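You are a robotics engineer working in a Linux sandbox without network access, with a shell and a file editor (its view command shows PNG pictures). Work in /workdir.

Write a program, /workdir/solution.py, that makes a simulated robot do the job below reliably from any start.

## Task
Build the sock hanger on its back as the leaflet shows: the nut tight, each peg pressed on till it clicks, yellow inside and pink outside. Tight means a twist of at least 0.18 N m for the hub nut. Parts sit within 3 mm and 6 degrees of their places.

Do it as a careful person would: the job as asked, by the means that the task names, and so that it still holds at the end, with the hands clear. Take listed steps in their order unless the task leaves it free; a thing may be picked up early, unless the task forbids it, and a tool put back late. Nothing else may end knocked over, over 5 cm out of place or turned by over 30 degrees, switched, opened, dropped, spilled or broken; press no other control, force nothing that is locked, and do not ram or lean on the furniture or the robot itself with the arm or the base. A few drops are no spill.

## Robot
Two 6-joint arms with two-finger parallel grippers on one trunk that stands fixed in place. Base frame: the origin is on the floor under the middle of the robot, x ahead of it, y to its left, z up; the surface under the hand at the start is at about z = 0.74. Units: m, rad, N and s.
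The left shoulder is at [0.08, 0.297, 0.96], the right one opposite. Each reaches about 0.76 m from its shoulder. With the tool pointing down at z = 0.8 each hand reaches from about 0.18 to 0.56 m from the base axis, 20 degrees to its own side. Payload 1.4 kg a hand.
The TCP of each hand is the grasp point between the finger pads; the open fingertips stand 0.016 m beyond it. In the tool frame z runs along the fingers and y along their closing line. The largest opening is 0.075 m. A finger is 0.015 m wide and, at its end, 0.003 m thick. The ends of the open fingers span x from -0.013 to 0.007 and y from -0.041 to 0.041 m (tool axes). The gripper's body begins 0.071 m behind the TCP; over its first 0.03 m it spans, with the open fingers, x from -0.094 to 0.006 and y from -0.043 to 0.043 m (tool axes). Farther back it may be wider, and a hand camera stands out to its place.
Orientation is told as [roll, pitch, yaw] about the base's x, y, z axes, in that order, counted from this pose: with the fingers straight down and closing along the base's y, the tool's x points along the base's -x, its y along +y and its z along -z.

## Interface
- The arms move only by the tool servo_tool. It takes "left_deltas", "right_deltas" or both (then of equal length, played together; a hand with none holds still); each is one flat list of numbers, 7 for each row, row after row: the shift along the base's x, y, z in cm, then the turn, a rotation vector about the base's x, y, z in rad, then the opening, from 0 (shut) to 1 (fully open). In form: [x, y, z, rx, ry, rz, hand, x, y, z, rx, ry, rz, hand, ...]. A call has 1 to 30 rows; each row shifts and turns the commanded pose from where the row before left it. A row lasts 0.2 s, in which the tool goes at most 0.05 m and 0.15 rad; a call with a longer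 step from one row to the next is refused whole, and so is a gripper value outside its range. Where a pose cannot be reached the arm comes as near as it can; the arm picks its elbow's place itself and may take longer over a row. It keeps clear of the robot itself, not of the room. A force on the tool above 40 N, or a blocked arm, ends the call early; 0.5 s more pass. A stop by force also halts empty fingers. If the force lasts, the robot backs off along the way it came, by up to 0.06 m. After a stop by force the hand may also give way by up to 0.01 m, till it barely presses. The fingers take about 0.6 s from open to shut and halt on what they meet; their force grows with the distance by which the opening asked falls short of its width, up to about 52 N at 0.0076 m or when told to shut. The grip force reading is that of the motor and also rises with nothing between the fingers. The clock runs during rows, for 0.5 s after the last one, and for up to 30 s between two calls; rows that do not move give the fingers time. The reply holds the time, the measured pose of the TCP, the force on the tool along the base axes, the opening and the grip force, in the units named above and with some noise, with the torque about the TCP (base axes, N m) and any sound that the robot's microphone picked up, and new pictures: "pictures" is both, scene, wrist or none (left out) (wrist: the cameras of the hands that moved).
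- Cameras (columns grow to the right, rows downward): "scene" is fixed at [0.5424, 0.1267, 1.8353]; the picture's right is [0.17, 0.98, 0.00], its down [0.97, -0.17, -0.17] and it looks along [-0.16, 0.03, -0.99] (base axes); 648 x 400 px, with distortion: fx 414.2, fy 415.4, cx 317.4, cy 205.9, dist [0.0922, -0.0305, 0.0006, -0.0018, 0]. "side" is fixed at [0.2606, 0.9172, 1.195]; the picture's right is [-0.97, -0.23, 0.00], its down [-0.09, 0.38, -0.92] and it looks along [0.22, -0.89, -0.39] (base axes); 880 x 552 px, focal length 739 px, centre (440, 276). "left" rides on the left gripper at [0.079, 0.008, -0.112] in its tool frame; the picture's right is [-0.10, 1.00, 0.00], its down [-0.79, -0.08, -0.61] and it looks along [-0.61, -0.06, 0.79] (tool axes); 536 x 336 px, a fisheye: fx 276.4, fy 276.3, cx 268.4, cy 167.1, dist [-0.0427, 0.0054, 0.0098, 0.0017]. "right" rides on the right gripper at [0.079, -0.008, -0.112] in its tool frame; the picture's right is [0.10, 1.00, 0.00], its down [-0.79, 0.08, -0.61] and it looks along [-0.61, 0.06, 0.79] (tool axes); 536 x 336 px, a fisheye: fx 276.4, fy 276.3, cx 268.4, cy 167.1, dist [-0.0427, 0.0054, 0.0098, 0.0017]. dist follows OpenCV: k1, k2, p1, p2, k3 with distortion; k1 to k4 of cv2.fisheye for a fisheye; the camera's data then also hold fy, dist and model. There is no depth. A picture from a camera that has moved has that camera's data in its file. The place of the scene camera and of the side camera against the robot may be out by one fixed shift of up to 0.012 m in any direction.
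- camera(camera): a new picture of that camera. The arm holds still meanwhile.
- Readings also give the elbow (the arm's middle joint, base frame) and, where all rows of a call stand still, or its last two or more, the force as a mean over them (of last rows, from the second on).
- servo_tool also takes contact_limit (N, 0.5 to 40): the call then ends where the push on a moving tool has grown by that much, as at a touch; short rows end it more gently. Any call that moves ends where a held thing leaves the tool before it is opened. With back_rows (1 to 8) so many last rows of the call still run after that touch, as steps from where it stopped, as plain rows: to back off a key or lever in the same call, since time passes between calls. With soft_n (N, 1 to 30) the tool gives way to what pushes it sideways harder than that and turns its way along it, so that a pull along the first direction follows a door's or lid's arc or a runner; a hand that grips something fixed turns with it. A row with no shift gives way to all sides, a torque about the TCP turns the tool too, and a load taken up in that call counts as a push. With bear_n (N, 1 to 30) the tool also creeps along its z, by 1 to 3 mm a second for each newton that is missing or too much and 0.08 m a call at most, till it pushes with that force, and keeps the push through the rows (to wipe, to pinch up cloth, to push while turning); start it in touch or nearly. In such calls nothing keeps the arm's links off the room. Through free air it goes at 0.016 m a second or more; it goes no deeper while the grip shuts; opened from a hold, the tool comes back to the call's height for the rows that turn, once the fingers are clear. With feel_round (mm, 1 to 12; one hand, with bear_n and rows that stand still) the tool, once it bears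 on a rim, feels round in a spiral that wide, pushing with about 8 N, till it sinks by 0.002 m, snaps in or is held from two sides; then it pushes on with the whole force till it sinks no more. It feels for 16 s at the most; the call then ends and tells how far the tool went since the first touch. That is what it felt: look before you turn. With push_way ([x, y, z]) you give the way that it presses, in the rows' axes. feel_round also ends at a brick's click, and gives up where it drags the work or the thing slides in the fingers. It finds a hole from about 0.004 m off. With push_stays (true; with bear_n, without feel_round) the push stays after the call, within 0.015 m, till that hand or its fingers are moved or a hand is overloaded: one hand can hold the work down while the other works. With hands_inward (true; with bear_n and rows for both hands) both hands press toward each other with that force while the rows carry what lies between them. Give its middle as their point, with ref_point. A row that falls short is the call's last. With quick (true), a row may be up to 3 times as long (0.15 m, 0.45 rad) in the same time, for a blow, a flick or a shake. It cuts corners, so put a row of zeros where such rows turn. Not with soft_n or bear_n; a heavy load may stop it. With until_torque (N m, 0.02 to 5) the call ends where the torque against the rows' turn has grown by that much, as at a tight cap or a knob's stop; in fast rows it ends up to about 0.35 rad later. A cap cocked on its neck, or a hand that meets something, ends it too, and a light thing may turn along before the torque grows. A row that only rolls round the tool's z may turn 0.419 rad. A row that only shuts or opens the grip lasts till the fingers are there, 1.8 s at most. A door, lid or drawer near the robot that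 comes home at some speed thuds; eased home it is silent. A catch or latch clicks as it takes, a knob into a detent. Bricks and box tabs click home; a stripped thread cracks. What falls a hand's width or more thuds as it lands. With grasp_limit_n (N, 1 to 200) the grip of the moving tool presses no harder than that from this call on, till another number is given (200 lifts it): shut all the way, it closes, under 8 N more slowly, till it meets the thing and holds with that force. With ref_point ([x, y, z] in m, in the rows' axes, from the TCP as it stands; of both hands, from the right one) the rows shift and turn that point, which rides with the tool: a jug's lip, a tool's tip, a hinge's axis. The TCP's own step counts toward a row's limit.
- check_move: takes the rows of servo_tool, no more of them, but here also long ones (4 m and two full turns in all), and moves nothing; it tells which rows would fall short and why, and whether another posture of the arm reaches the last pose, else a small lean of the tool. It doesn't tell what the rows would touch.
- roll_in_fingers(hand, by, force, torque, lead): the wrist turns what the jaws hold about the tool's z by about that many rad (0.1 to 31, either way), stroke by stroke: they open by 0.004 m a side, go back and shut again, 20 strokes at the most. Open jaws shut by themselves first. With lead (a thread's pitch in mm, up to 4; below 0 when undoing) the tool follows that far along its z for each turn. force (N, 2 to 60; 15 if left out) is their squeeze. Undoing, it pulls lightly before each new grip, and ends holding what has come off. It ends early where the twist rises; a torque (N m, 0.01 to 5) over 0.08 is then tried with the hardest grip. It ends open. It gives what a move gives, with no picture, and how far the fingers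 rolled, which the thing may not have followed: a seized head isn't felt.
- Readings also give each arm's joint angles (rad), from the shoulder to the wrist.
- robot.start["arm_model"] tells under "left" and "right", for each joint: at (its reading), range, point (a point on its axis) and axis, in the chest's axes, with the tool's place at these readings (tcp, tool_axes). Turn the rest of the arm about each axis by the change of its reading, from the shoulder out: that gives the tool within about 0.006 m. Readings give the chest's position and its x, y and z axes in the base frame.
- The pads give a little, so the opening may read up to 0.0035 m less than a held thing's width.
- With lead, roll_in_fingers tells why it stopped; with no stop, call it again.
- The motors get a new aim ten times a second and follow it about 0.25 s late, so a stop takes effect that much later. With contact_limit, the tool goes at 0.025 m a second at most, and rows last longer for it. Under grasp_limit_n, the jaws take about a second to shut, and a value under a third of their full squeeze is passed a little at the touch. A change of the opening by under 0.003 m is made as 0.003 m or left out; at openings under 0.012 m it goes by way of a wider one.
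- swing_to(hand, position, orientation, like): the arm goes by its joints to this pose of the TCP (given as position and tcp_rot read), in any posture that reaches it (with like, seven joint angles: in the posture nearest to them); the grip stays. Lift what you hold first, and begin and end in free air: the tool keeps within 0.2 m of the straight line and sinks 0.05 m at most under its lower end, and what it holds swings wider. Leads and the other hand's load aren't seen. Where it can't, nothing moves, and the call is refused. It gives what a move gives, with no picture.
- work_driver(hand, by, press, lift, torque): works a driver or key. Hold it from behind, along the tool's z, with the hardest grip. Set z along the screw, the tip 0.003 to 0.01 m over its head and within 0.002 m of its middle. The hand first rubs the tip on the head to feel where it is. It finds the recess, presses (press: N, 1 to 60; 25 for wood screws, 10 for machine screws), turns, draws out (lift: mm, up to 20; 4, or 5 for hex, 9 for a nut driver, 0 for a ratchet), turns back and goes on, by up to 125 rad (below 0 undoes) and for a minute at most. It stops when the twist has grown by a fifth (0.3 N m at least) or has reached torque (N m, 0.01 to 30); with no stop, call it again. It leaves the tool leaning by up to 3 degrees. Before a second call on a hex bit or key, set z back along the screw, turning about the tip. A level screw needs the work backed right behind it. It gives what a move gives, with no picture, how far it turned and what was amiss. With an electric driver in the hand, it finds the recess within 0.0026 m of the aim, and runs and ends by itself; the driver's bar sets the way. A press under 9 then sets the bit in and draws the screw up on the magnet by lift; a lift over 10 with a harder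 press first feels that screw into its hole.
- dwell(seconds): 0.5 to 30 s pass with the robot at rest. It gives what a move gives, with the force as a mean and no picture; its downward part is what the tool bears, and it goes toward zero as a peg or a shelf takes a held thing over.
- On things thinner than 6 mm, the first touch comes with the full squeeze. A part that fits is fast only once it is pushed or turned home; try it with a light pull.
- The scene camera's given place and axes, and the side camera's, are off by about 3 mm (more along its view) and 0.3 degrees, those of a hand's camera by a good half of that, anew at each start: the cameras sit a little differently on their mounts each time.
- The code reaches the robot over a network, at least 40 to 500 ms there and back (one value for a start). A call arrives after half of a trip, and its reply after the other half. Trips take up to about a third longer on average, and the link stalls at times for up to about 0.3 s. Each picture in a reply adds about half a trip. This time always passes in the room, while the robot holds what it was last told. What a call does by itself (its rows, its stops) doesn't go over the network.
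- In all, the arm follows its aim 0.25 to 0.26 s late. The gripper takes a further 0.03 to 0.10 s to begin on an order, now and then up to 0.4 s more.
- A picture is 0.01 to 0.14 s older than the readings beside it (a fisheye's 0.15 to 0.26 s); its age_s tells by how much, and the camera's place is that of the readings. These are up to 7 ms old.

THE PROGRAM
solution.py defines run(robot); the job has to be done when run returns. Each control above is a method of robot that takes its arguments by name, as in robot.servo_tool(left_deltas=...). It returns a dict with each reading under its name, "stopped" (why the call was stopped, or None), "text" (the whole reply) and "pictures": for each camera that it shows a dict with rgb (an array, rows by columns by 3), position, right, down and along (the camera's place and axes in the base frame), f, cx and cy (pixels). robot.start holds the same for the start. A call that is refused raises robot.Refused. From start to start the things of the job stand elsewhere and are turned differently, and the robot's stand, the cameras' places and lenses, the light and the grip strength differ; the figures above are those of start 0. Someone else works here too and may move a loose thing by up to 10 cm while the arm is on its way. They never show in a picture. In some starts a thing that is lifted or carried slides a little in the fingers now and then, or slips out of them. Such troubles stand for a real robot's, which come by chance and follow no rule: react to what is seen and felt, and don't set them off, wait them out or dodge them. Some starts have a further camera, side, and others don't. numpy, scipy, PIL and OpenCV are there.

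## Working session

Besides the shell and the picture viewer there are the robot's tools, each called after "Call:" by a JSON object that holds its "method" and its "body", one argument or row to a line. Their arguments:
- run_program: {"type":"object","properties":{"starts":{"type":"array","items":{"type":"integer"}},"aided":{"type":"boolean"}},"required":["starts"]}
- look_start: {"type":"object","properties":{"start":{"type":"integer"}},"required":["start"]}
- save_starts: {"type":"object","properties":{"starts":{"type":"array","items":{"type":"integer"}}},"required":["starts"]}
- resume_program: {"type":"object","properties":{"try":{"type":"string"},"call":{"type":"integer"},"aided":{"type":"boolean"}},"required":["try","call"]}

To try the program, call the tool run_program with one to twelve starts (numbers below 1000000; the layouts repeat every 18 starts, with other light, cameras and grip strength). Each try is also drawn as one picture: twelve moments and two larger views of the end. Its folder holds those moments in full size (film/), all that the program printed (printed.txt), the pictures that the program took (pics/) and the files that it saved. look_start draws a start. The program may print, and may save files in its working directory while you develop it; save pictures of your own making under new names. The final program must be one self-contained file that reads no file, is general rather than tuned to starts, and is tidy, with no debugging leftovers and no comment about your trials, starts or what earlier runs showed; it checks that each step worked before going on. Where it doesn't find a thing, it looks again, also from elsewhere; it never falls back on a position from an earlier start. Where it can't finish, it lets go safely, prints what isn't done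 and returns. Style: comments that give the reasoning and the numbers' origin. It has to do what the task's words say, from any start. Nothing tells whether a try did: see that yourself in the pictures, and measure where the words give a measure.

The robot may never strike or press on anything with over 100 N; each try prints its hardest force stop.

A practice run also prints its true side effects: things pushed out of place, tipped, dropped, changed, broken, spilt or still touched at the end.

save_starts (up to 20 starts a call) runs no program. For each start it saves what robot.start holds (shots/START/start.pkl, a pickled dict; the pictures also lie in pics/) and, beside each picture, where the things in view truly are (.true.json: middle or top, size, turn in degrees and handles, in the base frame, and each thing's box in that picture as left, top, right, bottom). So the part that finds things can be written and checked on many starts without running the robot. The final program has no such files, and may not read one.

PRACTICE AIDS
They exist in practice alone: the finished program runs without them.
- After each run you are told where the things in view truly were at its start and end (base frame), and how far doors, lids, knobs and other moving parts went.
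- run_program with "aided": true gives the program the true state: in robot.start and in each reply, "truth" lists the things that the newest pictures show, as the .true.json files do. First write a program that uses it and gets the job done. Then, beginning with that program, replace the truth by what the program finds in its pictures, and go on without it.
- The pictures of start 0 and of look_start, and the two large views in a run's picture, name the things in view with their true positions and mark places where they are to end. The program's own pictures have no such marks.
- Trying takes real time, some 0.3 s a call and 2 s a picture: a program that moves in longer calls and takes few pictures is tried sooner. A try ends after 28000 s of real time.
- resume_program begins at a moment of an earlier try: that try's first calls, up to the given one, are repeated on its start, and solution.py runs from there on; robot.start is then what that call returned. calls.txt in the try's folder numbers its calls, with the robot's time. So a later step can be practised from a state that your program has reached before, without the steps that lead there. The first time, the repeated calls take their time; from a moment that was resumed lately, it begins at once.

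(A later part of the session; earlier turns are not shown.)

View /workdir/v/m1.png

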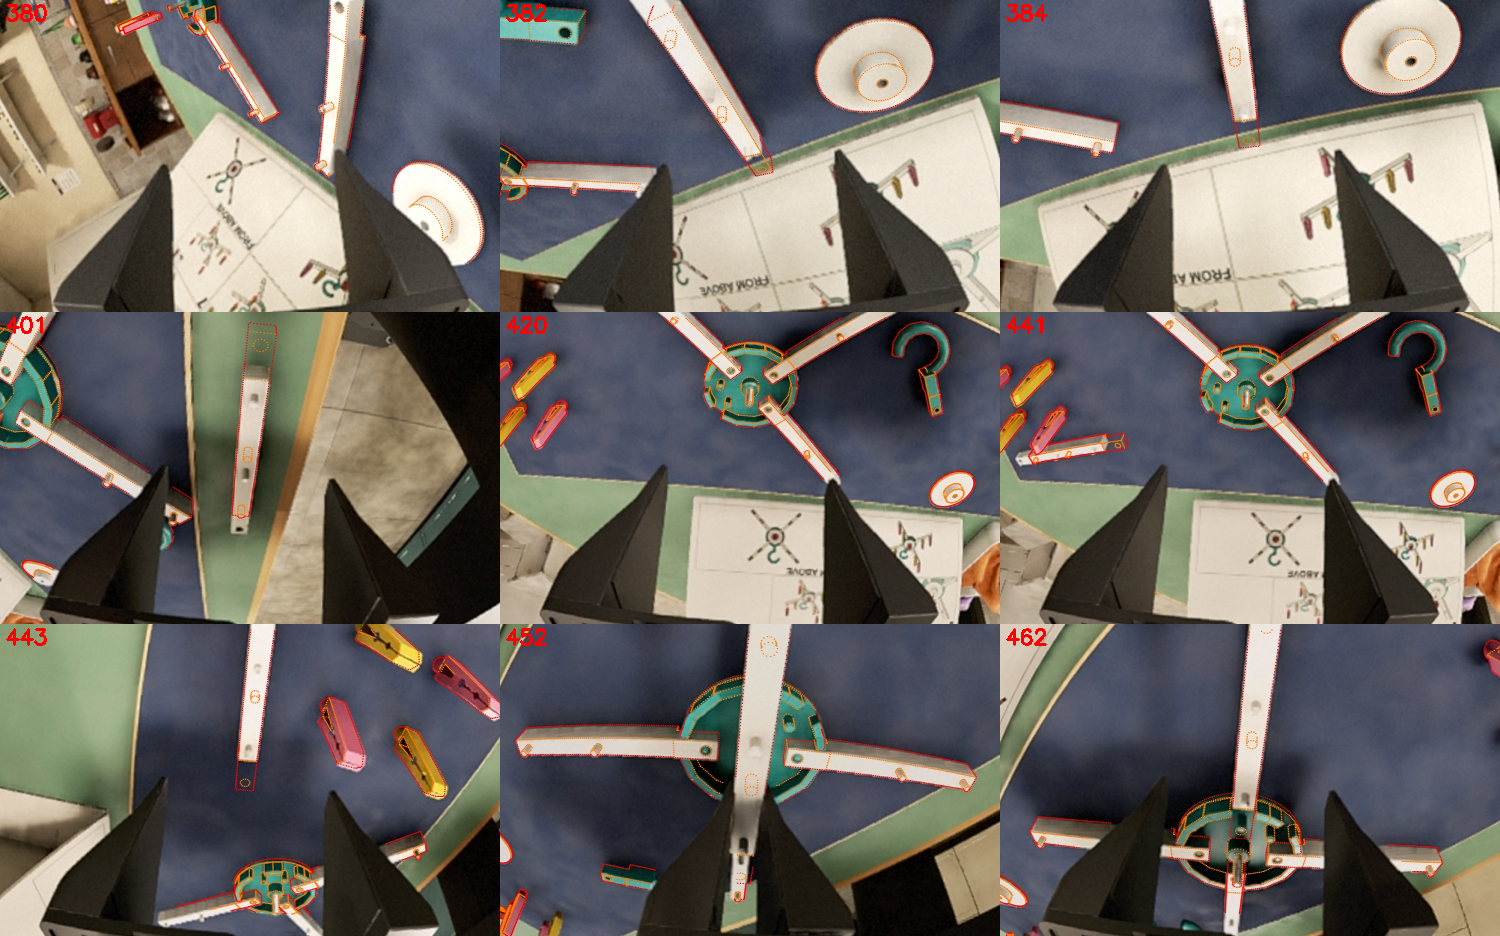

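```bash
cd /workdir; wc -l src/*; cat src/a_geometry.py src/b_models.py
```

```text
   166 src/a_geometry.py
   184 src/b_models.py
   252 src/c_vision.py
   226 src/d_state.py
   421 src/e_world.py
   190 src/f_plan.py
   226 src/g_skills.py
   511 src/h_job.py
  2176 total
"""Builds the sock hanger: hub, four arms, hook, clamp disc, nut, four yellow and four pink pegs.

The arms read their own pose some degrees wrong, so nothing is done blind. Solid models of the
parts are fitted to the edges in the hand cameras' pictures, and one Kalman filter holds the
parts' poses together with each arm's errors. A planner with the arms' kinematics and a height
map of the table picks hand, grip and path. Each step is looked at before the next one begins.

Lengths are in m and angles in rad; only the parts' models are written in mm.
"""
from collections import defaultdict

import cv2
import numpy as np
from scipy.linalg import block_diag
from scipy.optimize import linear_sum_assignment
from scipy.spatial import cKDTree
from scipy.spatial.transform import Rotation

MM = 1e-3
DEG = np.pi / 180
X, Y, Z = np.eye(3)
DOWN = np.diag([-1., 1., -1.])  # the tool's axes where it reads roll = pitch = yaw = 0


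# ---------------------------------------------------------------------------------- geometry
# A pose is a 4 x 4 matrix; most helpers also take stacks of them. A twist is a small motion
# (shift, rotation vector) of a body, told at a given point.

def unit(v):
    return v / (np.linalg.norm(v, axis=-1, keepdims=True) + 1e-12)


def ramp(x, zero, one):
    return np.clip((x - zero) / (one - zero), 0, 1)


def wrap(angle):
    return (angle + np.pi) % (2 * np.pi) - np.pi


def rot(vector):
    vector = np.asarray(vector, float)
    matrices = Rotation.from_rotvec(vector.reshape(-1, 3)).as_matrix()
    return matrices.reshape(*vector.shape[:-1], 3, 3)


def rotvec(R):
    return Rotation.from_matrix(R.reshape(-1, 3, 3)).as_rotvec().reshape(R.shape[:-1])


def pose(p=(0, 0, 0), R=np.eye(3)):
    p = np.asarray(p, float)
    T = np.zeros(np.broadcast_shapes(p.shape[:-1], R.shape[:-2]) + (4, 4))
    T[..., :3, :3], T[..., :3, 3], T[..., 3, 3] = R, p, 1
    return T


def turn(axis, angle):
    return pose(R=rot(np.multiply.outer(angle, axis)))


def inverse(T):
    R = np.swapaxes(T[..., :3, :3], -1, -2)
    return pose(-(R @ T[..., :3, 3:])[..., 0], R)


def carry(T, points):
    """One point, or a row of points, taken along by each pose."""
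    if np.ndim(points) == 1:
        return T[..., :3, :3] @ points + T[..., :3, 3]
    return points @ np.swapaxes(T[..., :3, :3], -1, -2) + T[..., None, :3, 3]


def raised(T, height):
    return pose(np.multiply.outer(height, Z)) @ T


def heading(T):
    return np.arctan2(T[..., 1, 0], T[..., 0, 0])


def twisted(T, twist, at):
    R = rot(twist[3:])
    return pose(at + twist[:3] - R @ at, R) @ T


def twist_between(A, B, at):
    """The twist, told at a point of A, that takes A to B."""
    move = B @ inverse(A)
    return np.r_[carry(move, at) - at, rotvec(move[:3, :3])]


def lever(told_at, wanted_at):
    """The matrix that tells a twist at another point."""
    L = np.eye(6)
    L[:3, 3:] = np.cross(wanted_at - told_at, np.eye(3))
    return L


def twist_axes(R):
    """The matrix that takes a twist from the axes R to those that R is told in."""
    return np.kron(np.eye(2), R)


def spread(shift, angle):
    """Covariance of a twist, from standard deviations in mm and degrees (one or three of each)."""
    return np.diag(np.r_[np.ones(3) * shift * MM, np.ones(3) * angle * DEG] ** 2)


class Linkage:
    """One arm's joints: a slewing base, three parallel pitch joints, a side swing and a roll."""
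    USED = [0, 1, 3, 4, 5, 6]  # the third of the seven readings is a joint that this arm lacks
    # A straighter elbow can hardly move the tool in or out, and its friction reads as a great force.
    LEAST_BEND = 0.5

    def __init__(self, model, chest):
        self.at, self.range, axes, points = (
            np.array(model[key])[self.USED] for key in ('at', 'range', 'axis', 'point'))
        self.axes, self.points = unit(axes), points + chest
        self.base = self.points[0]
        self.tool = pose(np.add(model['tcp'], chest), rot(rotvec(np.array(model['tool_axes']).T)))
        # The pitch joints work in an upright plane, in which a point is: outward + 1j * up.
        self.out = np.cross(self.axes[1], Z)
        wrist = self.points[5] + self.axes[5] * ((self.points[4] - self.points[5]) @ self.axes[5])
        self.wrist = carry(inverse(self.tool), wrist)
        chain = np.vstack([self.points[1:4], wrist]) - self.base
        chain = chain @ self.out + 1j * chain[:, 2]
        self.shoulder, self.links = chain[0], np.diff(chain)
        # The two arms are mirror images, so some joints count the other way round.
        self.sense = np.sign([self.axes[0] @ Z, 1, 1, 1, self.axes[4] @ self.out,
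                              self.axes[5] @ self.tool[:3, 2]])

    def forward(self, q, with_axes=False):
        T, axes, points = np.eye(4), [], []
        for i, (axis, point) in enumerate(zip(self.axes, self.points)):
            axes.append(T[..., :3, :3] @ axis)
            points.append(carry(T, point))
            T = T @ pose(point) @ turn(axis, q[..., i] - self.at[i]) @ pose(-point)
        return (T @ self.tool, axes, points) if with_axes else T @ self.tool

    def solve(self, T, offsets):
        """Joint readings for the poses, or the nearest within range, and the room left in rad."""
        wrist = carry(T, self.wrist) - self.base
        out = unit(wrist * [1, 1, 0])
        up, up0 = -T[..., :3, 2], -self.tool[:3, 2]
        pitch = np.angle(((up * out).sum(-1) + 1j * up[..., 2]) / (up0 @ self.out + 1j * up0[2]))
        swing = np.arcsin(up0 @ self.axes[1]) - np.arcsin((up * np.cross(Z, out)).sum(-1))
        span = (wrist * out).sum(-1) + 1j * wrist[..., 2] - self.shoulder
        span = span - self.links[2] * np.exp(1j * pitch)
        a, b = np.abs(self.links[:2])
        cosine = (np.abs(span) ** 2 - a * a - b * b) / (2 * a * b)
        straightest = np.cos(self.LEAST_BEND + offsets[2])
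        bend = np.arccos(np.clip(cosine, -1, straightest + 0.04))  # a little is left for corrections
        upper = np.angle(span * (a + b * np.exp(1j * bend)) / self.links[0])
        fore = upper - bend - np.angle(self.links[1] / self.links[0])
        # The roll shows in where the side swing's axis points in the tool's frame.
        axis = (self.axes[4] @ self.out + 1j * self.axes[4][2]) * np.exp(1j * pitch)
        axis = np.einsum('...i,...ij', axis.real[..., None] * out + axis.imag[..., None] * Z,
                         T[..., :3, :2]) @ [1, 1j]
        roll = np.angle((self.axes[4] @ self.tool[:3, :2] @ [1, 1j]) / axis)
        slew = np.angle((out @ [1, 1j, 0]) / (self.out @ [1, 1j, 0]))
        change = np.stack([slew, -upper, upper - fore, fore - pitch, swing, roll], -1)
        q = wrap(self.at + self.sense * change - offsets)
        room = np.minimum(q - self.range[:, 0], self.range[:, 1] - q).min(-1)
        room = np.minimum(room, 2 * (straightest - cosine))
        return np.clip(q, self.range[:, 0] + 0.01, self.range[:, 1] - 0.01), room


# ------------------------------------------------------------------------------------ models

class Solid:
    """Convex pieces (each a pair of outlines, in mm), with points along their outer edges."""

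    def __init__(self, pieces, holes=(), spacing=1.5):
        self.pieces = [np.vstack(piece) * MM for piece in pieces]
        self.holes = [(np.array([x, 0, z]) * MM, radius * MM, facing * Z)
                      for x, z, radius, facing in holes]
        self.corners = np.vstack(self.pieces)
        self.middle = (self.corners.min(0) + self.corners.max(0)) / 2
        squares = (self.corners - self.middle) ** 2
        self.radius = np.sqrt(squares.sum(1).max())
        self.levers = np.sqrt((squares.sum(1)[:, None] - squares).max(0))  # about its three axes
        normals, offsets, edges = [], [], []
        for piece in self.pieces:
            low, high = np.split(piece, 2)
            low1, high1 = np.roll(low, -1, 0), np.roll(high, -1, 0)
            n = unit(1e6 * np.vstack([np.cross(high1 - low, high - low1),
                                      np.cross(low, low1).sum(0), np.cross(high, high1).sum(0)]))
            on = np.vstack([(low + low1 + high + high1) / 4, low.mean(0), high.mean(0)])
            n *= np.sign(((on - piece.mean(0)) * n).sum(1))[:, None]
            normals.append(n)
            offsets.append((n * on).sum(1))
            for i in range(len(low)):
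                edges += [(low[i], low1[i], n[i], n[-2]), (high[i], high1[i], n[i], n[-1]),
                          (low[i], high[i], n[i], n[(i - 1) % len(low)])]
        self.first = np.cumsum([0] + [len(n) for n in normals[:-1]])
        self.normals, self.offsets = np.vstack(normals), np.concatenate(offsets)
        self._sample_edges(*map(np.array, zip(*edges)), spacing * MM)

    def _sample_edges(self, a, b, n1, n2, spacing):
        counts = np.maximum(1, np.round(np.linalg.norm(b - a, axis=1) / spacing)).astype(int)
        k = np.repeat(np.arange(len(a)), counts)
        share = np.concatenate([(np.arange(n) + 0.5) / n for n in counts])
        points, along, n1, n2 = a[k] + (b - a)[k] * share[:, None], unit(b - a)[k], n1[k], n2[k]
        # Where pieces join, an edge is buried, or is a crease between one face and the other piece.
        e, across = 0.2 * MM, unit(n1 - n2)
        covered1 = self.holds(points + e * (across + 0.2 * n1))
        covered2 = self.holds(points + e * (0.2 * n2 - across))
        covered = self.holds(points + e * (n1 + n2))
        crease = covered & (covered1 != covered2)
        n1 = np.where((crease & covered1)[:, None], -n1, n1)
        n2 = np.where((crease & covered2)[:, None], -n2, n2)
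        keep = crease | ~(covered1 | covered2 | covered)
        rows = [np.stack([points, along, n1, n2], 1)[keep]]
        convex = [~crease[keep]]
        for centre, radius, facing in self.holes:
            out, normal = ring(1, 0, 14), np.tile(facing, (14, 1))
            rows.append(np.stack([centre + radius * out, np.cross(normal, out), normal,
                                  normal - 0.01 * out], 1))
            convex.append(np.zeros(14, bool))
        self.points, self.along, self.n1, self.n2 = np.swapaxes(np.vstack(rows), 0, 1)
        self.convex = np.concatenate(convex)
        self.sharp = ((self.n1 * self.n2).sum(1) < 0.6) | ~self.convex

    def holds(self, points):
        beyond = points @ self.normals.T - self.offsets
        return (np.maximum.reduceat(beyond, self.first, 1) < 0).any(1)

    def blocks(self, starts, end):
        """Whether the lines from each start to the end pass through the solid."""
        a = (starts @ self.normals.T - self.offsets).astype(np.float32)
        b = (end @ self.normals.T - self.offsets).astype(np.float32)
        cut = a / (a - b + 1e-12)
        enters = np.maximum.reduceat(np.where(a > 0, np.where(b > 0, 2, cut), 0), self.first, 1)
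        leaves = np.minimum.reduceat(np.where(b > 0, cut, 1), self.first, 1)
        return (enters < leaves).any(1)

    def skin(self, spacing):
        """Points all over the surface, about that many mm apart."""
        points = []
        for piece in self.pieces:
            low, high = np.split(piece, 2)
            rings = [np.tile(low.mean(0), (len(low), 1)), low, high,
                     np.tile(high.mean(0), (len(low), 1))]
            for a, b in zip(rings, rings[1:]):
                for outline in np.linspace(a, b, int(np.abs(b - a).max() / spacing / MM * 2) + 2):
                    sides = np.roll(outline, -1, 0) - outline
                    shares = np.linspace(0, 1, int(np.abs(sides).max() / spacing / MM * 2) + 2)
                    points.append((outline + shares[:, None, None] * sides).reshape(-1, 3))
        points = np.vstack(points)
        points = points[np.argsort(-np.linalg.norm(points - self.middle, axis=1))]
        return points[np.unique(np.round(points / spacing / MM), axis=0, return_index=True)[1]]


def ring(radius, z, n, x=0):
    angles = np.arange(n) * 2 * np.pi / n
    return np.c_[x + radius * np.cos(angles), radius * np.sin(angles), np.full(n, z)]


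def cylinder(radius, z0, z1, n, x=0):
    return ring(radius, z0, n, x), ring(radius, z1, n, x)


def oblong(x0, x1, y0, y1, z):
    return np.array([(x0, y0, z), (x1, y0, z), (x1, y1, z), (x0, y1, z)], float)


def block(x0, x1, half_width, z0, z1):
    return tuple(oblong(x0, x1, -half_width, half_width, z) for z in (z0, z1))


def swung(piece, degrees):
    return tuple(carry(turn(Z, degrees * DEG), outline) for outline in piece)


# The parts' sizes were measured in close pictures from the hand cameras. Each model stands on
# z = 0, the way up that the part is built in, with the hole or stud that locates it at x = 0.
PIN_CIRCLE = 27.0            # radius of the hub's five pins
ARM_SLOTS = (45, 135, 225, 315)  # degrees from the hook's slot
STUDS = dict(yellow=68.2, pink=124.3)  # along an arm, from its hole
BAR_TOP = 16.1
HEAD_TOP = 16.6


def hub_model():
    pieces = [cylinder(43.5, 0, 3.8, 48), cylinder(8, 3.8, 15.3, 24), cylinder(3, 15.3, 38.5, 12)]
    pieces += [swung(cylinder(3, 3.8, 15.2, 12, PIN_CIRCLE), a) for a in (0, *ARM_SLOTS)]
    slots = (0, *ARM_SLOTS, 360)
    for a, b in zip(slots, slots[1:]):  # the rim is straight blocks between the slots
        joints = np.linspace(a + 10.4, b - 10.4, 3 + (b - a) // 90)
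        half = (joints[1] - joints[0]) / 2
        pieces += [swung(block(37.6, 42.5, 41 * np.tan(half * DEG), 3.8, 15.6), angle)
                   for angle in joints[:-1] + half]
    return Solid(pieces)


def bar_model(length, extras):
    """An arm or the hook: a bar whose head, with the hole, is cut back to lie over the hub."""
    pieces = [block(-6.8, 19, 6.35, 5.4, HEAD_TOP), block(19, length, 6.35, 0, BAR_TOP)]
    return Solid(pieces + extras, [(0, HEAD_TOP, 3.3, 1), (0, 5.4, 3.3, -1)])


def on_bow(degrees):
    """A pose on the ground below the hook's bow, with x along the bow."""
    return pose(66.2 * MM * X) @ turn(Z, (degrees + 90) * DEG) @ pose(-24.9 * MM * Y)


def hook_model():
    tube = (ring(5.5, 0, 12)[:, [2, 0, 1]] + 5.6 * Z) * MM
    cuts = list(carry(on_bow(np.linspace(-181, 79, 12)), tube) / MM)
    return bar_model(43.6, list(zip(cuts, cuts[1:])))


def peg_model():
    def slab(*outline):
        return tuple(np.insert(np.array(outline), 1, y, 1) for y in (-5.4, 5.4))

    leg = slab((3.5, 12), (9.3, 12), (7.3, 36), (0.7, 36))
    jaws = slab((7.3, 36), (5.2, 62), (0.6, 67), (-0.6, 67), (-5.2, 62), (-7.3, 36))
    return Solid([cylinder(5.9, 0, 9.4, 16), block(-9.3, 9.3, 5.4, 9.4, 12),
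                  leg, swung(leg, 180), jaws])


def finger_pieces(side, opening, margin=0):
    """One finger: (z, back edge's x, thickness) from tip to root; its front edge is at x = 7."""
    cuts = [(16, -7, 3), (-10, -27, 7), (-45, -58, 22), (-66, -94, 23)]
    cuts = [oblong(x - margin, 7 + margin, opening / 2 - margin, opening / 2 + thick + margin, z)
            * [1, side, 1] for z, x, thick in cuts]
    return list(zip(cuts, cuts[1:]))


SOLIDS = dict(
    hub=hub_model(),
    arm=bar_model(135.2, [cylinder(2.4, BAR_TOP, 24, 12, x) for x in STUDS.values()]),
    hook=hook_model(),
    disc=Solid([cylinder(36, 0, 3, 48), cylinder(14.7, 3, 13, 32)],
               [(0, 13, 3.2, 1), (0, 0, 3.2, -1)]),
    nut=Solid([cylinder(8, 0, 2, 24), cylinder(12.8, 2, 14, 32)],
              [(0, 14, 3.2, 1), (0, 0, 3.2, -1)]),
    peg=peg_model(),
    mat=Solid([block(-137, 137, 407, -0.1, 0)], spacing=6))

MAT_TOP = 0.747    # what the parts stand on; the filter ties both arms' heights to it
TABLE_TOP = 0.740
MAT_HALF = np.array([0.140, 0.410])  # the mat's board; its cloth is 3 mm smaller all round
CLOTH = 2 * MM     # the cloth's pile hides this much of whatever stands on it

CELL = 2 * MM  # of the maps of the table
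GRID = np.stack(np.meshgrid(np.arange(0, 0.95, CELL), np.arange(-0.75, 0.75, CELL), TABLE_TOP,
                            indexing='ij'), -1)[:, :, 0]
```

```bash
cd /workdir; cat src/c_vision.py
```

```text
# ------------------------------------------------------------------------------------ vision

def colour_maps(rgb):
    """For each colour that matters, how surely each pixel has it (0 to 1).

    The ratios of red and blue to green hardly change with shade or exposure, till red is
    overexposed: then yellow, pink and red fade toward white, and their bounds have to follow.
    """
    light = np.log(cv2.GaussianBlur(rgb.astype(np.float32), (0, 0), 0.7) + 6)
    u, v, top = light[..., 0] - light[..., 1], light[..., 2] - light[..., 1], light.max(2)
    lit, glare = ramp(top, np.log(26), np.log(40)), ramp(light[..., 0], np.log(200), np.log(235))
    purple, green = v / np.maximum(u, 0.1), ramp(u + 0.2 * v, -0.07, -0.13)
    maps = dict(
        teal=ramp(u, -0.28, -0.5) * ramp(v, 0.3, 0.15) * ramp(v - u, 0.2, 0.4) * lit,
        yellow=(ramp(v * (1 + 0.7 * glare), -0.6, -0.9) * ramp(u + 0.15 * glare, 0, 0.1)
                * ramp(u, 0.7, 0.55) * lit),
        pink=ramp(u * (1 + glare), 0.25, 0.45) * ramp(purple, 0.04, 0.15) * lit,
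        red=(ramp(u * (1 + 3.5 * glare), 0.6, 0.9) * ramp(purple + 0.1 * glare, 0.16, 0.06)
             * ramp(v, -0.45, -0.3) * lit),
        white=((1 - green) * ramp(u * (1 + 0.8 * glare), 0.3, 0.2) * ramp(v, -0.4, -0.28)
               * ramp(v, 0.25, 0.12) * ramp(top, np.log(60), np.log(95))),
        blue=ramp(v, 0.1, 0.25) * ramp(u, 0.2, 0.05) * ramp(u + v, -0.3, -0.1),
        green=green * ramp(v, -0.05, -0.12) * ramp(v, -0.7, -0.55) * ramp(v - u, 0.3, 0.15))
    maps['ground'] = np.maximum(maps['blue'], maps['green'])
    return {name: values.astype(np.float32) for name, values in maps.items()}


def look_up(image, pixels):
    """The image's values between pixels; cv2.remap takes only maps of modest width."""
    flat = pixels.reshape(-1, 2).astype(np.float32)
    padded = np.pad(flat, ((0, 1024 - len(flat) % 1024), (0, 0))).reshape(-1, 1024, 2)
    values = cv2.remap(image, padded, None, cv2.INTER_LINEAR, borderMode=cv2.BORDER_REPLICATE)
    return values.reshape(-1, *image.shape[2:])[:len(flat)].reshape(
        *pixels.shape[:-1], *image.shape[2:])


class View:
    """A picture with its lens and, in T, the best guess at its camera's pose."""

    def __init__(self, picture):
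        self.rgb = picture['rgb'].astype(np.float32)
        self.colours = colour_maps(self.rgb)
        self.size = np.array(self.rgb.shape[1::-1])
        self.pixels = np.dstack(np.meshgrid(*map(np.arange, self.size)))
        self.f = np.array([picture['f'], picture.get('fy', picture['f'])])
        self.centre = np.array([picture['cx'], picture['cy']])
        self.dist = picture.get('dist', np.zeros(5))
        self.fisheye = picture.get('model') == 'fisheye'
        axes = np.c_[picture['right'], picture['down'], picture['along']]
        self.T = self.given = pose(picture['position'], rot(rotvec(axes)))

    def _lens(self, flat):
        """Where the lens puts a ray; rays are told by their angle for a fisheye, else by slope."""
        k, r2 = self.dist, (flat ** 2).sum(-1, keepdims=True)
        if self.fisheye:
            return flat * (1 + r2 * (k[0] + r2 * (k[1] + r2 * (k[2] + r2 * k[3]))))
        skew = np.array([k[3], k[2]])
        radial = 1 + r2 * (k[0] + r2 * (k[1] + r2 * k[4]))
        return flat * (radial + 2 * (flat @ skew)[..., None]) + r2 * skew

    def project(self, points):
        p = (points - self.T[:3, 3]) @ self.T[:3, :3]
        r = np.linalg.norm(p[..., :2], axis=-1, keepdims=True) + 1e-12
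        scale = np.arctan2(r, p[..., 2:]) / r if self.fisheye else 1 / p[..., 2:]
        return self._lens(p[..., :2] * scale) * self.f + self.centre

    def at_height(self, pixels, z):
        """Where the pixels' rays come down to a height; rays that don't are taken far away."""
        flat = wanted = (pixels - self.centre) / self.f
        for _ in range(8):
            flat = flat + 0.8 * (wanted - self._lens(flat))
        r = np.linalg.norm(flat, axis=-1, keepdims=True) + 1e-12
        angle = r if self.fisheye else np.arctan(r)
        rays = np.concatenate([flat / r * np.sin(angle), np.cos(angle)], -1) @ self.T[:3, :3].T
        return self.T[:3, 3] + rays * (z - self.T[2, 3]) / np.minimum(rays[..., 2:], -1e-3)

    def shows(self, pixels):
        inside = ((pixels > 4) & (pixels < self.size - 5)).all(-1)
        if self.fisheye:  # its corners are dark
            inside &= np.linalg.norm(pixels - self.centre, axis=-1) < 0.52 * self.size[0]
        return inside

    def distance(self, points):
        return np.linalg.norm(points - self.T[:3, 3], axis=-1)

    def blobs(self, colour, where):
        mask = np.uint8(where & (self.colours[colour] > 0.5))
        count, labels = cv2.connectedComponents(
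            cv2.morphologyEx(mask, cv2.MORPH_OPEN, np.ones((3, 3))))
        return [labels == k for k in range(1, count)]

    def silhouette(self, solid, T, mask=None, corner=(0, 0)):
        mask = np.zeros(self.size[::-1], np.uint8) if mask is None else mask
        pixels = (self.project(carry(T, solid.corners)) - corner) * 8
        for piece in np.split(pixels, np.cumsum([len(p) for p in solid.pieces[:-1]])):
            cv2.fillConvexPoly(mask, cv2.convexHull(np.int32(piece)), 1, shift=3)
        return mask


class Edges:
    """The points of a solid's edges that a view should show, and how they move with the solid."""

    def __init__(self, view, solid, T, blockers):
        eye = carry(inverse(T), view.T[:3, 3])
        sight = unit(eye - solid.points)
        f1, f2 = (solid.n1 * sight).sum(1), (solid.n2 * sight).sum(1)
        contour = ((f1 > 0) != (f2 > 0)) & solid.convex
        k = np.flatnonzero(contour | (solid.sharp & (f1 > 0.1) & (f2 > 0.1)))
        bulge = unit(solid.n1[k] + solid.n2[k])
        out = unit(np.cross(solid.along[k], sight[k]))
        out *= np.where((out * bulge).sum(1) < 0, -1, 1)[:, None]
        starts = solid.points[k] + 0.2 * MM * bulge + 0.3 * MM * sight[k]
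        seen = ~solid.blocks(starts, eye)
        k, out, starts = k[seen], out[seen], carry(T, starts[seen])
        # On the outline the part's colour ends; other edges have the part on both sides.
        outline = contour[k] & ~solid.blocks(solid.points[k] + MM * out - 0.2 * sight[k], eye)
        points, out = carry(T, solid.points[k]), out @ T[:3, :3].T
        sunk = (points[:, 2] < MAT_TOP + CLOTH) & (solid is not SOLIDS['mat'])
        pixels = view.project(points)
        seen = view.shows(pixels)
        for other, at in blockers:
            back = inverse(at)
            seen[seen] = ~other.blocks(carry(back, starts[seen]), carry(back, view.T[:3, 3]))
        self.whole = outline.sum()
        points, out, along = points[seen], out[seen], solid.along[k[seen]] @ T[:3, :3].T
        self.pixels, self.outline, self.sunk = pixels[seen], outline[seen], sunk[seen]
        self.along = unit(view.project(points + 0.1 * MM * along) - self.pixels)
        moved = (view.project(points + 0.1 * MM * out) - self.pixels) / (0.1 * MM)
        moved -= self.along * (moved * self.along).sum(1, keepdims=True)
        self.out = unit(moved)
        gain = out * np.linalg.norm(moved, axis=1, keepdims=True)
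        self.jacobian = np.c_[gain, np.cross(points - carry(T, solid.middle), gain)]
        # A bar's few end points say as much as the many along its sides.
        self.rarity = 1 / (4 + ((self.out @ self.out[self.outline].T) ** 2).sum(1))

    def across(self, offsets, part=slice(None)):
        return self.pixels[part, None] + offsets[..., None] * self.out[part, None]

    def find(self, view, colour, reach):
        """For each point, how many pixels farther out the picture has an edge, and how clear."""
        steps = np.arange(-reach - 2, reach + 2.01, 0.5)
        lines = self.across(steps)
        rgb = sum(look_up(view.rgb, lines + k * self.along[:, None]) for k in (-0.8, 0, 0.8)) / 3
        slope, ends = np.zeros((2, *rgb.shape[:2]))
        slope[:, 2:-2] = np.linalg.norm(rgb[:, 4:] - rgb[:, :-4], axis=2) / 2
        own = look_up(view.colours[colour], lines)
        ends[:, 4:-4] = own[:, :-8] * (1 - own[:, 8:])
        peak = (slope >= np.roll(slope, 1, 1)) & (slope > np.roll(slope, -1, 1))
        merit = np.sqrt(slope) * peak * np.where(self.outline[:, None], 0.25 + ends, 1)
        merit *= np.exp(-0.8 * (steps / reach) ** 2) * (np.abs(steps) <= reach)
        rows, best = np.arange(len(merit)), np.clip(merit.argmax(1), 3, len(steps) - 4)
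        a, b, c = (slope[rows, best + k] for k in (-1, 0, 1))
        found = steps[best] + np.clip(0.25 * (a - c) / np.minimum(a - 2 * b + c, -1e-6), -1, 1)
        # Blur makes the brighter side look up to half a pixel wider than it is.
        inner, outer = (rgb[rows, best + k] @ [0.3, 0.59, 0.11] for k in (-3, 3))
        found -= 0.5 * (inner - outer) / (inner + outer + 1)
        clear = ramp(b, 3, 14) * (merit[rows, best] > 0)
        return found, clear * np.where(self.outline, 0.3 + 0.7 * ends[rows, best], 0.8)


def scattered(rounds, count, size):
    """Trial steps for a random search: from none to long, each in only some of the directions."""
    random, shape = np.random.default_rng(0), (rounds, count, size)
    return random.normal(size=shape) * (random.random(shape) < 0.6) * np.linspace(0, 1.5, count)[:, None]


class Fit:
    """A solid's pose fitted to one view, starting from a guess with the given covariance.

    T            the pose found
    seen         the share of the outline that lies in view
    support      the share of that outline which the picture bears out
    score        edges borne out less edges missed, to choose between look-alike poses
    information  and pull: what the picture says about the twist from the guess, for the filter
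    """
    LEAST_POINTS = 12
    NOISE = 0.8  # pixels
    SWELL = 0.4  # pixels
    TRIALS = scattered(3, 500, 6)

    def __init__(self, view, solid, colour, guess, covariance, blockers):
        self.T, self.seen, self.support, self.score, self.good = guess, 0, 0, -np.inf, False
        self.information, self.pull = np.zeros((6, 6)), np.zeros(6)
        middle, twist = carry(guess, solid.middle), np.zeros(6)
        edges = Edges(view, solid, guess, blockers)
        if edges.outline.sum() < self.LEAST_POINTS:
            return
        doubt = np.sqrt(np.average((edges.jacobian @ covariance * edges.jacobian).sum(1),
                                   weights=edges.rarity))
        if doubt > 2:
            twist = self._rough(view.colours[colour], edges, covariance, doubt)
        for reach in [r for r in (14, 8, 5) if r < 2 * doubt] + [3, 2]:
            edges = Edges(view, solid, twisted(guess, twist, middle), blockers)
            if edges.outline.sum() < self.LEAST_POINTS:
                return
            found, clear = edges.find(view, colour, reach)
            J, outline, step, misses = edges.jacobian, edges.outline, np.zeros(6), found
            for _ in range(4):  # least squares, heeding ever less the points that disagree
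                weight = clear * np.where(edges.sunk, 0.1, 1) / self.NOISE ** 2
                weight /= 1 + (misses / (reach / 3)) ** 2
                # The whole outline may look too wide or too narrow, which says nothing of distance.
                share = weight * outline / (weight @ outline + self.SWELL ** -2)
                heeded = weight[:, None] * (J - np.outer(outline, share @ J))
                self.information = J.T @ heeded
                self.pull = self.information @ twist + found @ heeded
                step = covariance @ np.linalg.solve(
                    np.eye(6) + self.information @ covariance, self.pull) - twist
                misses = found - J @ step
                misses -= outline * np.clip(share @ misses, -1, 1)
            twist = twist + step
        slack = np.where(edges.sunk, 2.5, 1)
        match = clear * np.exp(-0.5 * (misses / slack) ** 2)
        self.T = twisted(guess, twist, middle)
        self.seen = edges.outline.sum() / edges.whole
        say = np.sqrt(edges.rarity)
        say /= say[edges.outline].mean()
        # Where the part lies in deep shade, no edge is to be expected.
        lit = 0.3 + ramp(look_up(view.rgb, edges.across(np.array([-1.5]))).max((1, 2)), 30, 70)
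        self.support = np.average(match, weights=say * lit * edges.outline)
        self.good = self.support > 0.42
        self.edges, self.twist = edges, twist
        self.score = (say * (match - 0.25))[~edges.sunk].sum()
        self.score += 60 * self._hole_contrast(view, solid)
        self.score *= 1 if self.T[2, 2] > 0.6 else 0.8  # most parts lie the right way up

    def _hole_contrast(self, view, solid):
        """How much darker the hole is than the face round it; a hole that isn't there counts against."""
        for centre, radius, facing in solid.holes:
            if facing @ unit(carry(inverse(self.T), view.T[:3, 3]) - centre) > 0.4:
                rings = centre + np.array([0.45, 1.55])[:, None, None] * ring(radius, 0, 12)
                pixels = view.project(carry(self.T, rings))
                if view.shows(pixels).all():
                    hole, face = np.median(look_up(view.rgb, pixels).max(2), axis=1)
                    return ramp(hole / (face + 1), 0.95, 0.6) - 0.5
        return 0

    def _rough(self, own, edges, covariance, doubt):
        """Of many likely twists, the one whose outline best parts the colour from the rest."""
        values, vectors = np.linalg.eigh(covariance)
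        scale = np.sqrt(np.maximum(values, 0))[:, None] * vectors.T
        shares = np.cumsum(edges.rarity * edges.outline)
        some = np.searchsorted(shares, np.linspace(0.005, 0.995, 80) * shares[-1])
        best = np.zeros(6)
        for trials, gap in zip(self.TRIALS, 1.5 + doubt / np.array([5, 7, 12])):
            shifts = edges.jacobian[some] @ ((best + trials) @ scale).T
            blurred = cv2.GaussianBlur(own, (0, 0), gap / 2)
            contrast = (look_up(blurred, edges.across(shifts - gap, some))
                        - look_up(blurred, edges.across(shifts + gap, some)))
            best = best + trials[np.argmax(contrast.mean(0) - 0.005 * ((best + trials) ** 2).sum(1))]
        return best @ scale
```

```bash
cd /workdir; cat src/d_state.py
```

```text
# ---------------------------------------------------------------------- what is known, and how well

class Mishap(Exception):
    """A step went otherwise than planned; whoever catches it looks afresh and tries again."""


class Filter:
    """One Kalman filter over the errors of all poses. Each owner keeps its own best guess."""

    def __init__(self):
        self.P, self.owners = np.zeros((0, 0)), []

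    def enrol(self, owner, covariance):
        self.P = block_diag(self.P, covariance)
        self.owners.append(owner)
        return slice(len(self.P) - len(covariance), len(self.P))

    def covariance(self, G):
        return G @ self.P @ G.T

    def correct(self, G, information, pull):
        """Takes in a measurement of G times the errors, given in information form."""
        PG = self.P @ G.T
        gain = PG @ np.linalg.inv(np.eye(len(G)) + information @ G @ PG)
        self.P = self.P - gain @ information @ PG.T
        self.P = (self.P + self.P.T) / 2
        step = gain @ pull
        for owner in self.owners:
            owner.absorb(step[owner.slot])

    def replace(self, slot, G, noise=0):
        """The errors in that slot become G times the present errors, plus fresh noise."""
        A = np.eye(len(self.P))
        A[slot] = G
        self.P = A @ self.P @ A.T
        self.P[slot, slot] += noise


class Part:
    """A part, with its pose T in the frame of its carrier: a hand, another part or the room."""

    def __init__(self, state, kind, colour):
        self.state, self.kind, self.colour, self.solid = state, kind, colour, SOLIDS[kind]
        self.sort, self.T, self.carrier = (kind, colour), None, None
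        self.seat = None      # its place on the carrier, once it is mounted
        self.clearest = 0     # how good the best view of it was, since it last moved
        self.inspections = 0
        self.strayed = False  # whether it has come to where it is by a fall or a push
        self.spoilt = defaultdict(float)  # for each hand, extra costs of grips that have failed
        self.slot = state.enrol(self, np.zeros((6, 6)))

    def __str__(self):
        return f'{self.colour} {self.kind}'

    def frame(self):
        return self.carrier.where() if self.carrier else np.eye(4)

    def holder(self):
        """The hand that carries the part or the whole hanger with it, or None."""
        return self.carrier.holder() if isinstance(self.carrier, Part) else self.carrier

    def where(self):
        if self.T is None:
            raise Mishap(f'the {self} is no longer where it was')
        return self.frame() @ self.T

    def middle(self):
        return carry(self.where(), self.solid.middle)

    def jacobian(self, at):
        """How the part's twist at a point follows from the filter's errors."""
        G = self.carrier.jacobian(at) if self.carrier else np.zeros((6, len(self.state.P)))
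        G[:, self.slot] += lever(self.middle(), at) @ twist_axes(self.frame()[:3, :3])
        return G

    def absorb(self, step):
        if self.T is not None:
            self.T = twisted(self.T, step, carry(self.T, self.solid.middle))

    def put(self, T, covariance, carrier=None):
        """Starts afresh from this pose."""
        self.T, self.carrier = T, carrier
        self.state.replace(self.slot, 0, covariance)

    def give_to(self, carrier):
        """From now on the part moves with this carrier."""
        T, at = self.where(), self.middle()
        G = self.jacobian(at) - (carrier.jacobian(at) if carrier else 0)
        self.carrier = carrier
        self.T = inverse(self.frame()) @ T
        self.state.replace(self.slot, twist_axes(self.frame()[:3, :3].T) @ G)

    def loosen(self, covariance, about=None):
        """The part may have moved on its carrier; the covariance is in the carrier's axes."""
        L = np.eye(6) if about is None else lever(about, carry(self.T, self.solid.middle))
        self.state.P[self.slot, self.slot] += L @ covariance @ L.T

    def tie(self, T, covariance, about):
        """Takes in that the part must lie about so on its carrier."""
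        G = np.zeros((6, len(self.state.P)))
        G[:, self.slot] = lever(carry(self.T, self.solid.middle), about)
        information = np.linalg.inv(covariance)
        self.state.correct(G, information, information @ twist_between(self.T, T, about))


class Hand:
    """An arm: its readings, their errors as far as they are known, and its moves."""
    # The errors, in this order: the joints' zeros, the arm's stand, what these two leave
    # unexplained in the present posture, and the camera's seat on the gripper.
    JOINTS, STAND, LOCAL, SEAT = (slice(k, k + 6) for k in range(0, 24, 6))
    LOCAL_ERROR = spread(0.8, 0.2)
    FULL_OPENING = 0.075
    CAMERA = np.array([0.079, 0, -0.112])  # its place in the tool's frame

    def __init__(self, robot, name, state):
        self.robot, self.name, self.state = robot, name, state
        self.side = 1 if name == 'left' else -1
        self.linkage = Linkage(robot.start['arm_model'][name], robot.start['chest position'])
        self.errors = np.zeros(24)
        self.slot = state.enrol(self, block_diag(
            np.eye(6) * (2 * DEG) ** 2, spread(12, 0.5), self.LOCAL_ERROR, spread(1.8, 0.2)))
        self.q, self.opening = None, self.FULL_OPENING
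        self.read(robot.start)
        # It waits at the side, out of the other arm's way and the scene camera's view. Its home,
        # high over the near edge of the table, is a way round anything on the table.
        self.parked = pose([0.26, 0.58 * self.side, 1.0], rot(0.95 * self.side * Z) @ DOWN)
        self.home = self.solve(pose([0.3, 0.28 * self.side, 1.0], DOWN))[0]

    def read(self, reply):
        q = np.array(reply[self.name + '_joint angles'])[Linkage.USED]
        if self.q is not None:  # the local error is forgotten over about half a radian
            kept = np.exp(-np.linalg.norm(q - self.q) / 0.5)
            local = np.arange(len(self.state.P))[self.slot][self.LOCAL]
            slot = slice(local[0], local[-1] + 1)
            self.errors[self.LOCAL] *= kept
            self.state.replace(slot, kept * np.eye(len(self.state.P))[slot],
                               (1 - kept ** 2) * self.LOCAL_ERROR)
        R = Rotation.from_euler('xyz', reply[self.name + '_tcp_rot']).as_matrix() @ DOWN
        self.q, self.reading = q, pose(reply[self.name + '_position'], R)
        self.width = reply[self.name + '_width']
        self.force = np.array(reply.get(self.name + '_mean force',
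                                        reply[self.name + '_wrist_force']))
        self._update()

    def absorb(self, step):
        self.errors += step
        self._update()

    def _update(self):
        self.stand = twisted(np.eye(4), self.errors[self.STAND], self.linkage.base)
        T, self.axes, self.points = self.linkage.forward(self.q + self.errors[self.JOINTS], True)
        T = self.stand @ T @ inverse(self.linkage.forward(self.q)) @ self.reading
        self.T = twisted(T, self.errors[self.LOCAL], T[:3, 3])

    def where(self):
        return self.T

    def camera(self, view):
        seat = twisted(np.eye(4), self.errors[self.SEAT], np.zeros(3))
        return self.T @ inverse(self.reading) @ view.given @ seat

    def jacobian(self, at, view=None):
        """How the twist of the tool, or of the view's camera, follows from the filter's errors."""
        G = np.zeros((6, len(self.state.P)))
        own = G[:, self.slot]
        own[:, self.JOINTS] = np.c_[np.cross(self.axes, at - np.array(self.points)), self.axes].T
        own[:, self.STAND] = lever(self.linkage.base, at)
        own[:, self.LOCAL] = lever(self.T[:3, 3], at)
        if view:
            own[:, self.SEAT] = lever(view.T[:3, 3], at) @ twist_axes(view.T[:3, :3])
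        return G

    def solve(self, T):
        """The joint readings that truly put the tool at these poses, and the room they leave."""
        return self.linkage.solve(inverse(self.stand) @ T, self.errors[self.JOINTS])

    def tool_at(self, q):
        return self.stand @ self.linkage.forward(q + self.errors[self.JOINTS])

    def reading_for(self, T):
        return self.linkage.forward(self.solve(twisted(T, -self.errors[self.LOCAL], T[:3, 3]))[0])

    def play(self, steps, rest=0, **options):
        """Sends rows of (shift, turn) and then that many still ones."""
        steps = np.vstack([np.reshape(steps, (-1, 6)), np.zeros((max(rest, 1 - len(steps)), 6))])
        rows = np.c_[steps[:, :3] * 100, steps[:, 3:],
                     np.full(len(steps), self.opening / self.FULL_OPENING)]
        for chunk in np.array_split(rows, -(-len(rows) // 30)):
            reply = self.robot.servo_tool(**{self.name + '_deltas': chunk.ravel().tolist()},
                                          **options)
            self.read(reply)
            if reply['stopped']:
                break
        return reply

    def steps_to(self, T, pace):
        """Equal rows for the straight way to a true pose, at most that many m in each."""
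        twist = twist_between(self.reading, self.reading_for(T), self.reading[:3, 3])
        rows = int(max(np.linalg.norm(twist[:3]) / pace, np.linalg.norm(twist[3:]) / 0.1)) + 1
        return np.tile(twist / rows, (rows, 1))

    def steps_round(self, point, angle):
        """Rows that swing the tool about the true upright through a point, as far as it can go."""
        start = self.tool_at(self.q)
        point = carry(start @ inverse(self.T), point)
        turns = turn(Z, np.linspace(0, angle, int(abs(angle) / 0.135) + 2))
        way = pose(point) @ turns @ pose(-point) @ start
        q, room = self.solve(way)
        room = np.minimum(room, self.solve(raised(way, 0.04))[1])  # it has to get away upward
        T = self.linkage.forward(q[:1 + (np.minimum.accumulate(room[1:]) > 0.01).sum()])
        return np.array([twist_between(a, b, a[:3, 3]) for a, b in zip(T, T[1:])])

    def steps_along(self, *paths):
        """Rows along closely sampled paths of the joints, within the limits for one row."""
        steps, last = [], self.linkage.forward(self.q)
        for path in paths:
            for k, T in enumerate(self.linkage.forward(path)):
                twist = twist_between(last, T, last[:3, 3])
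                share = max(np.linalg.norm(twist[:3]) / 0.03, np.linalg.norm(twist[3:]) / 0.11)
                if share > (1 if k < len(path) - 1 else 0.1):
                    rows = int(share / 1.3) + 1
                    steps += [twist / rows] * rows
                    last = T
        return np.array(steps)
```

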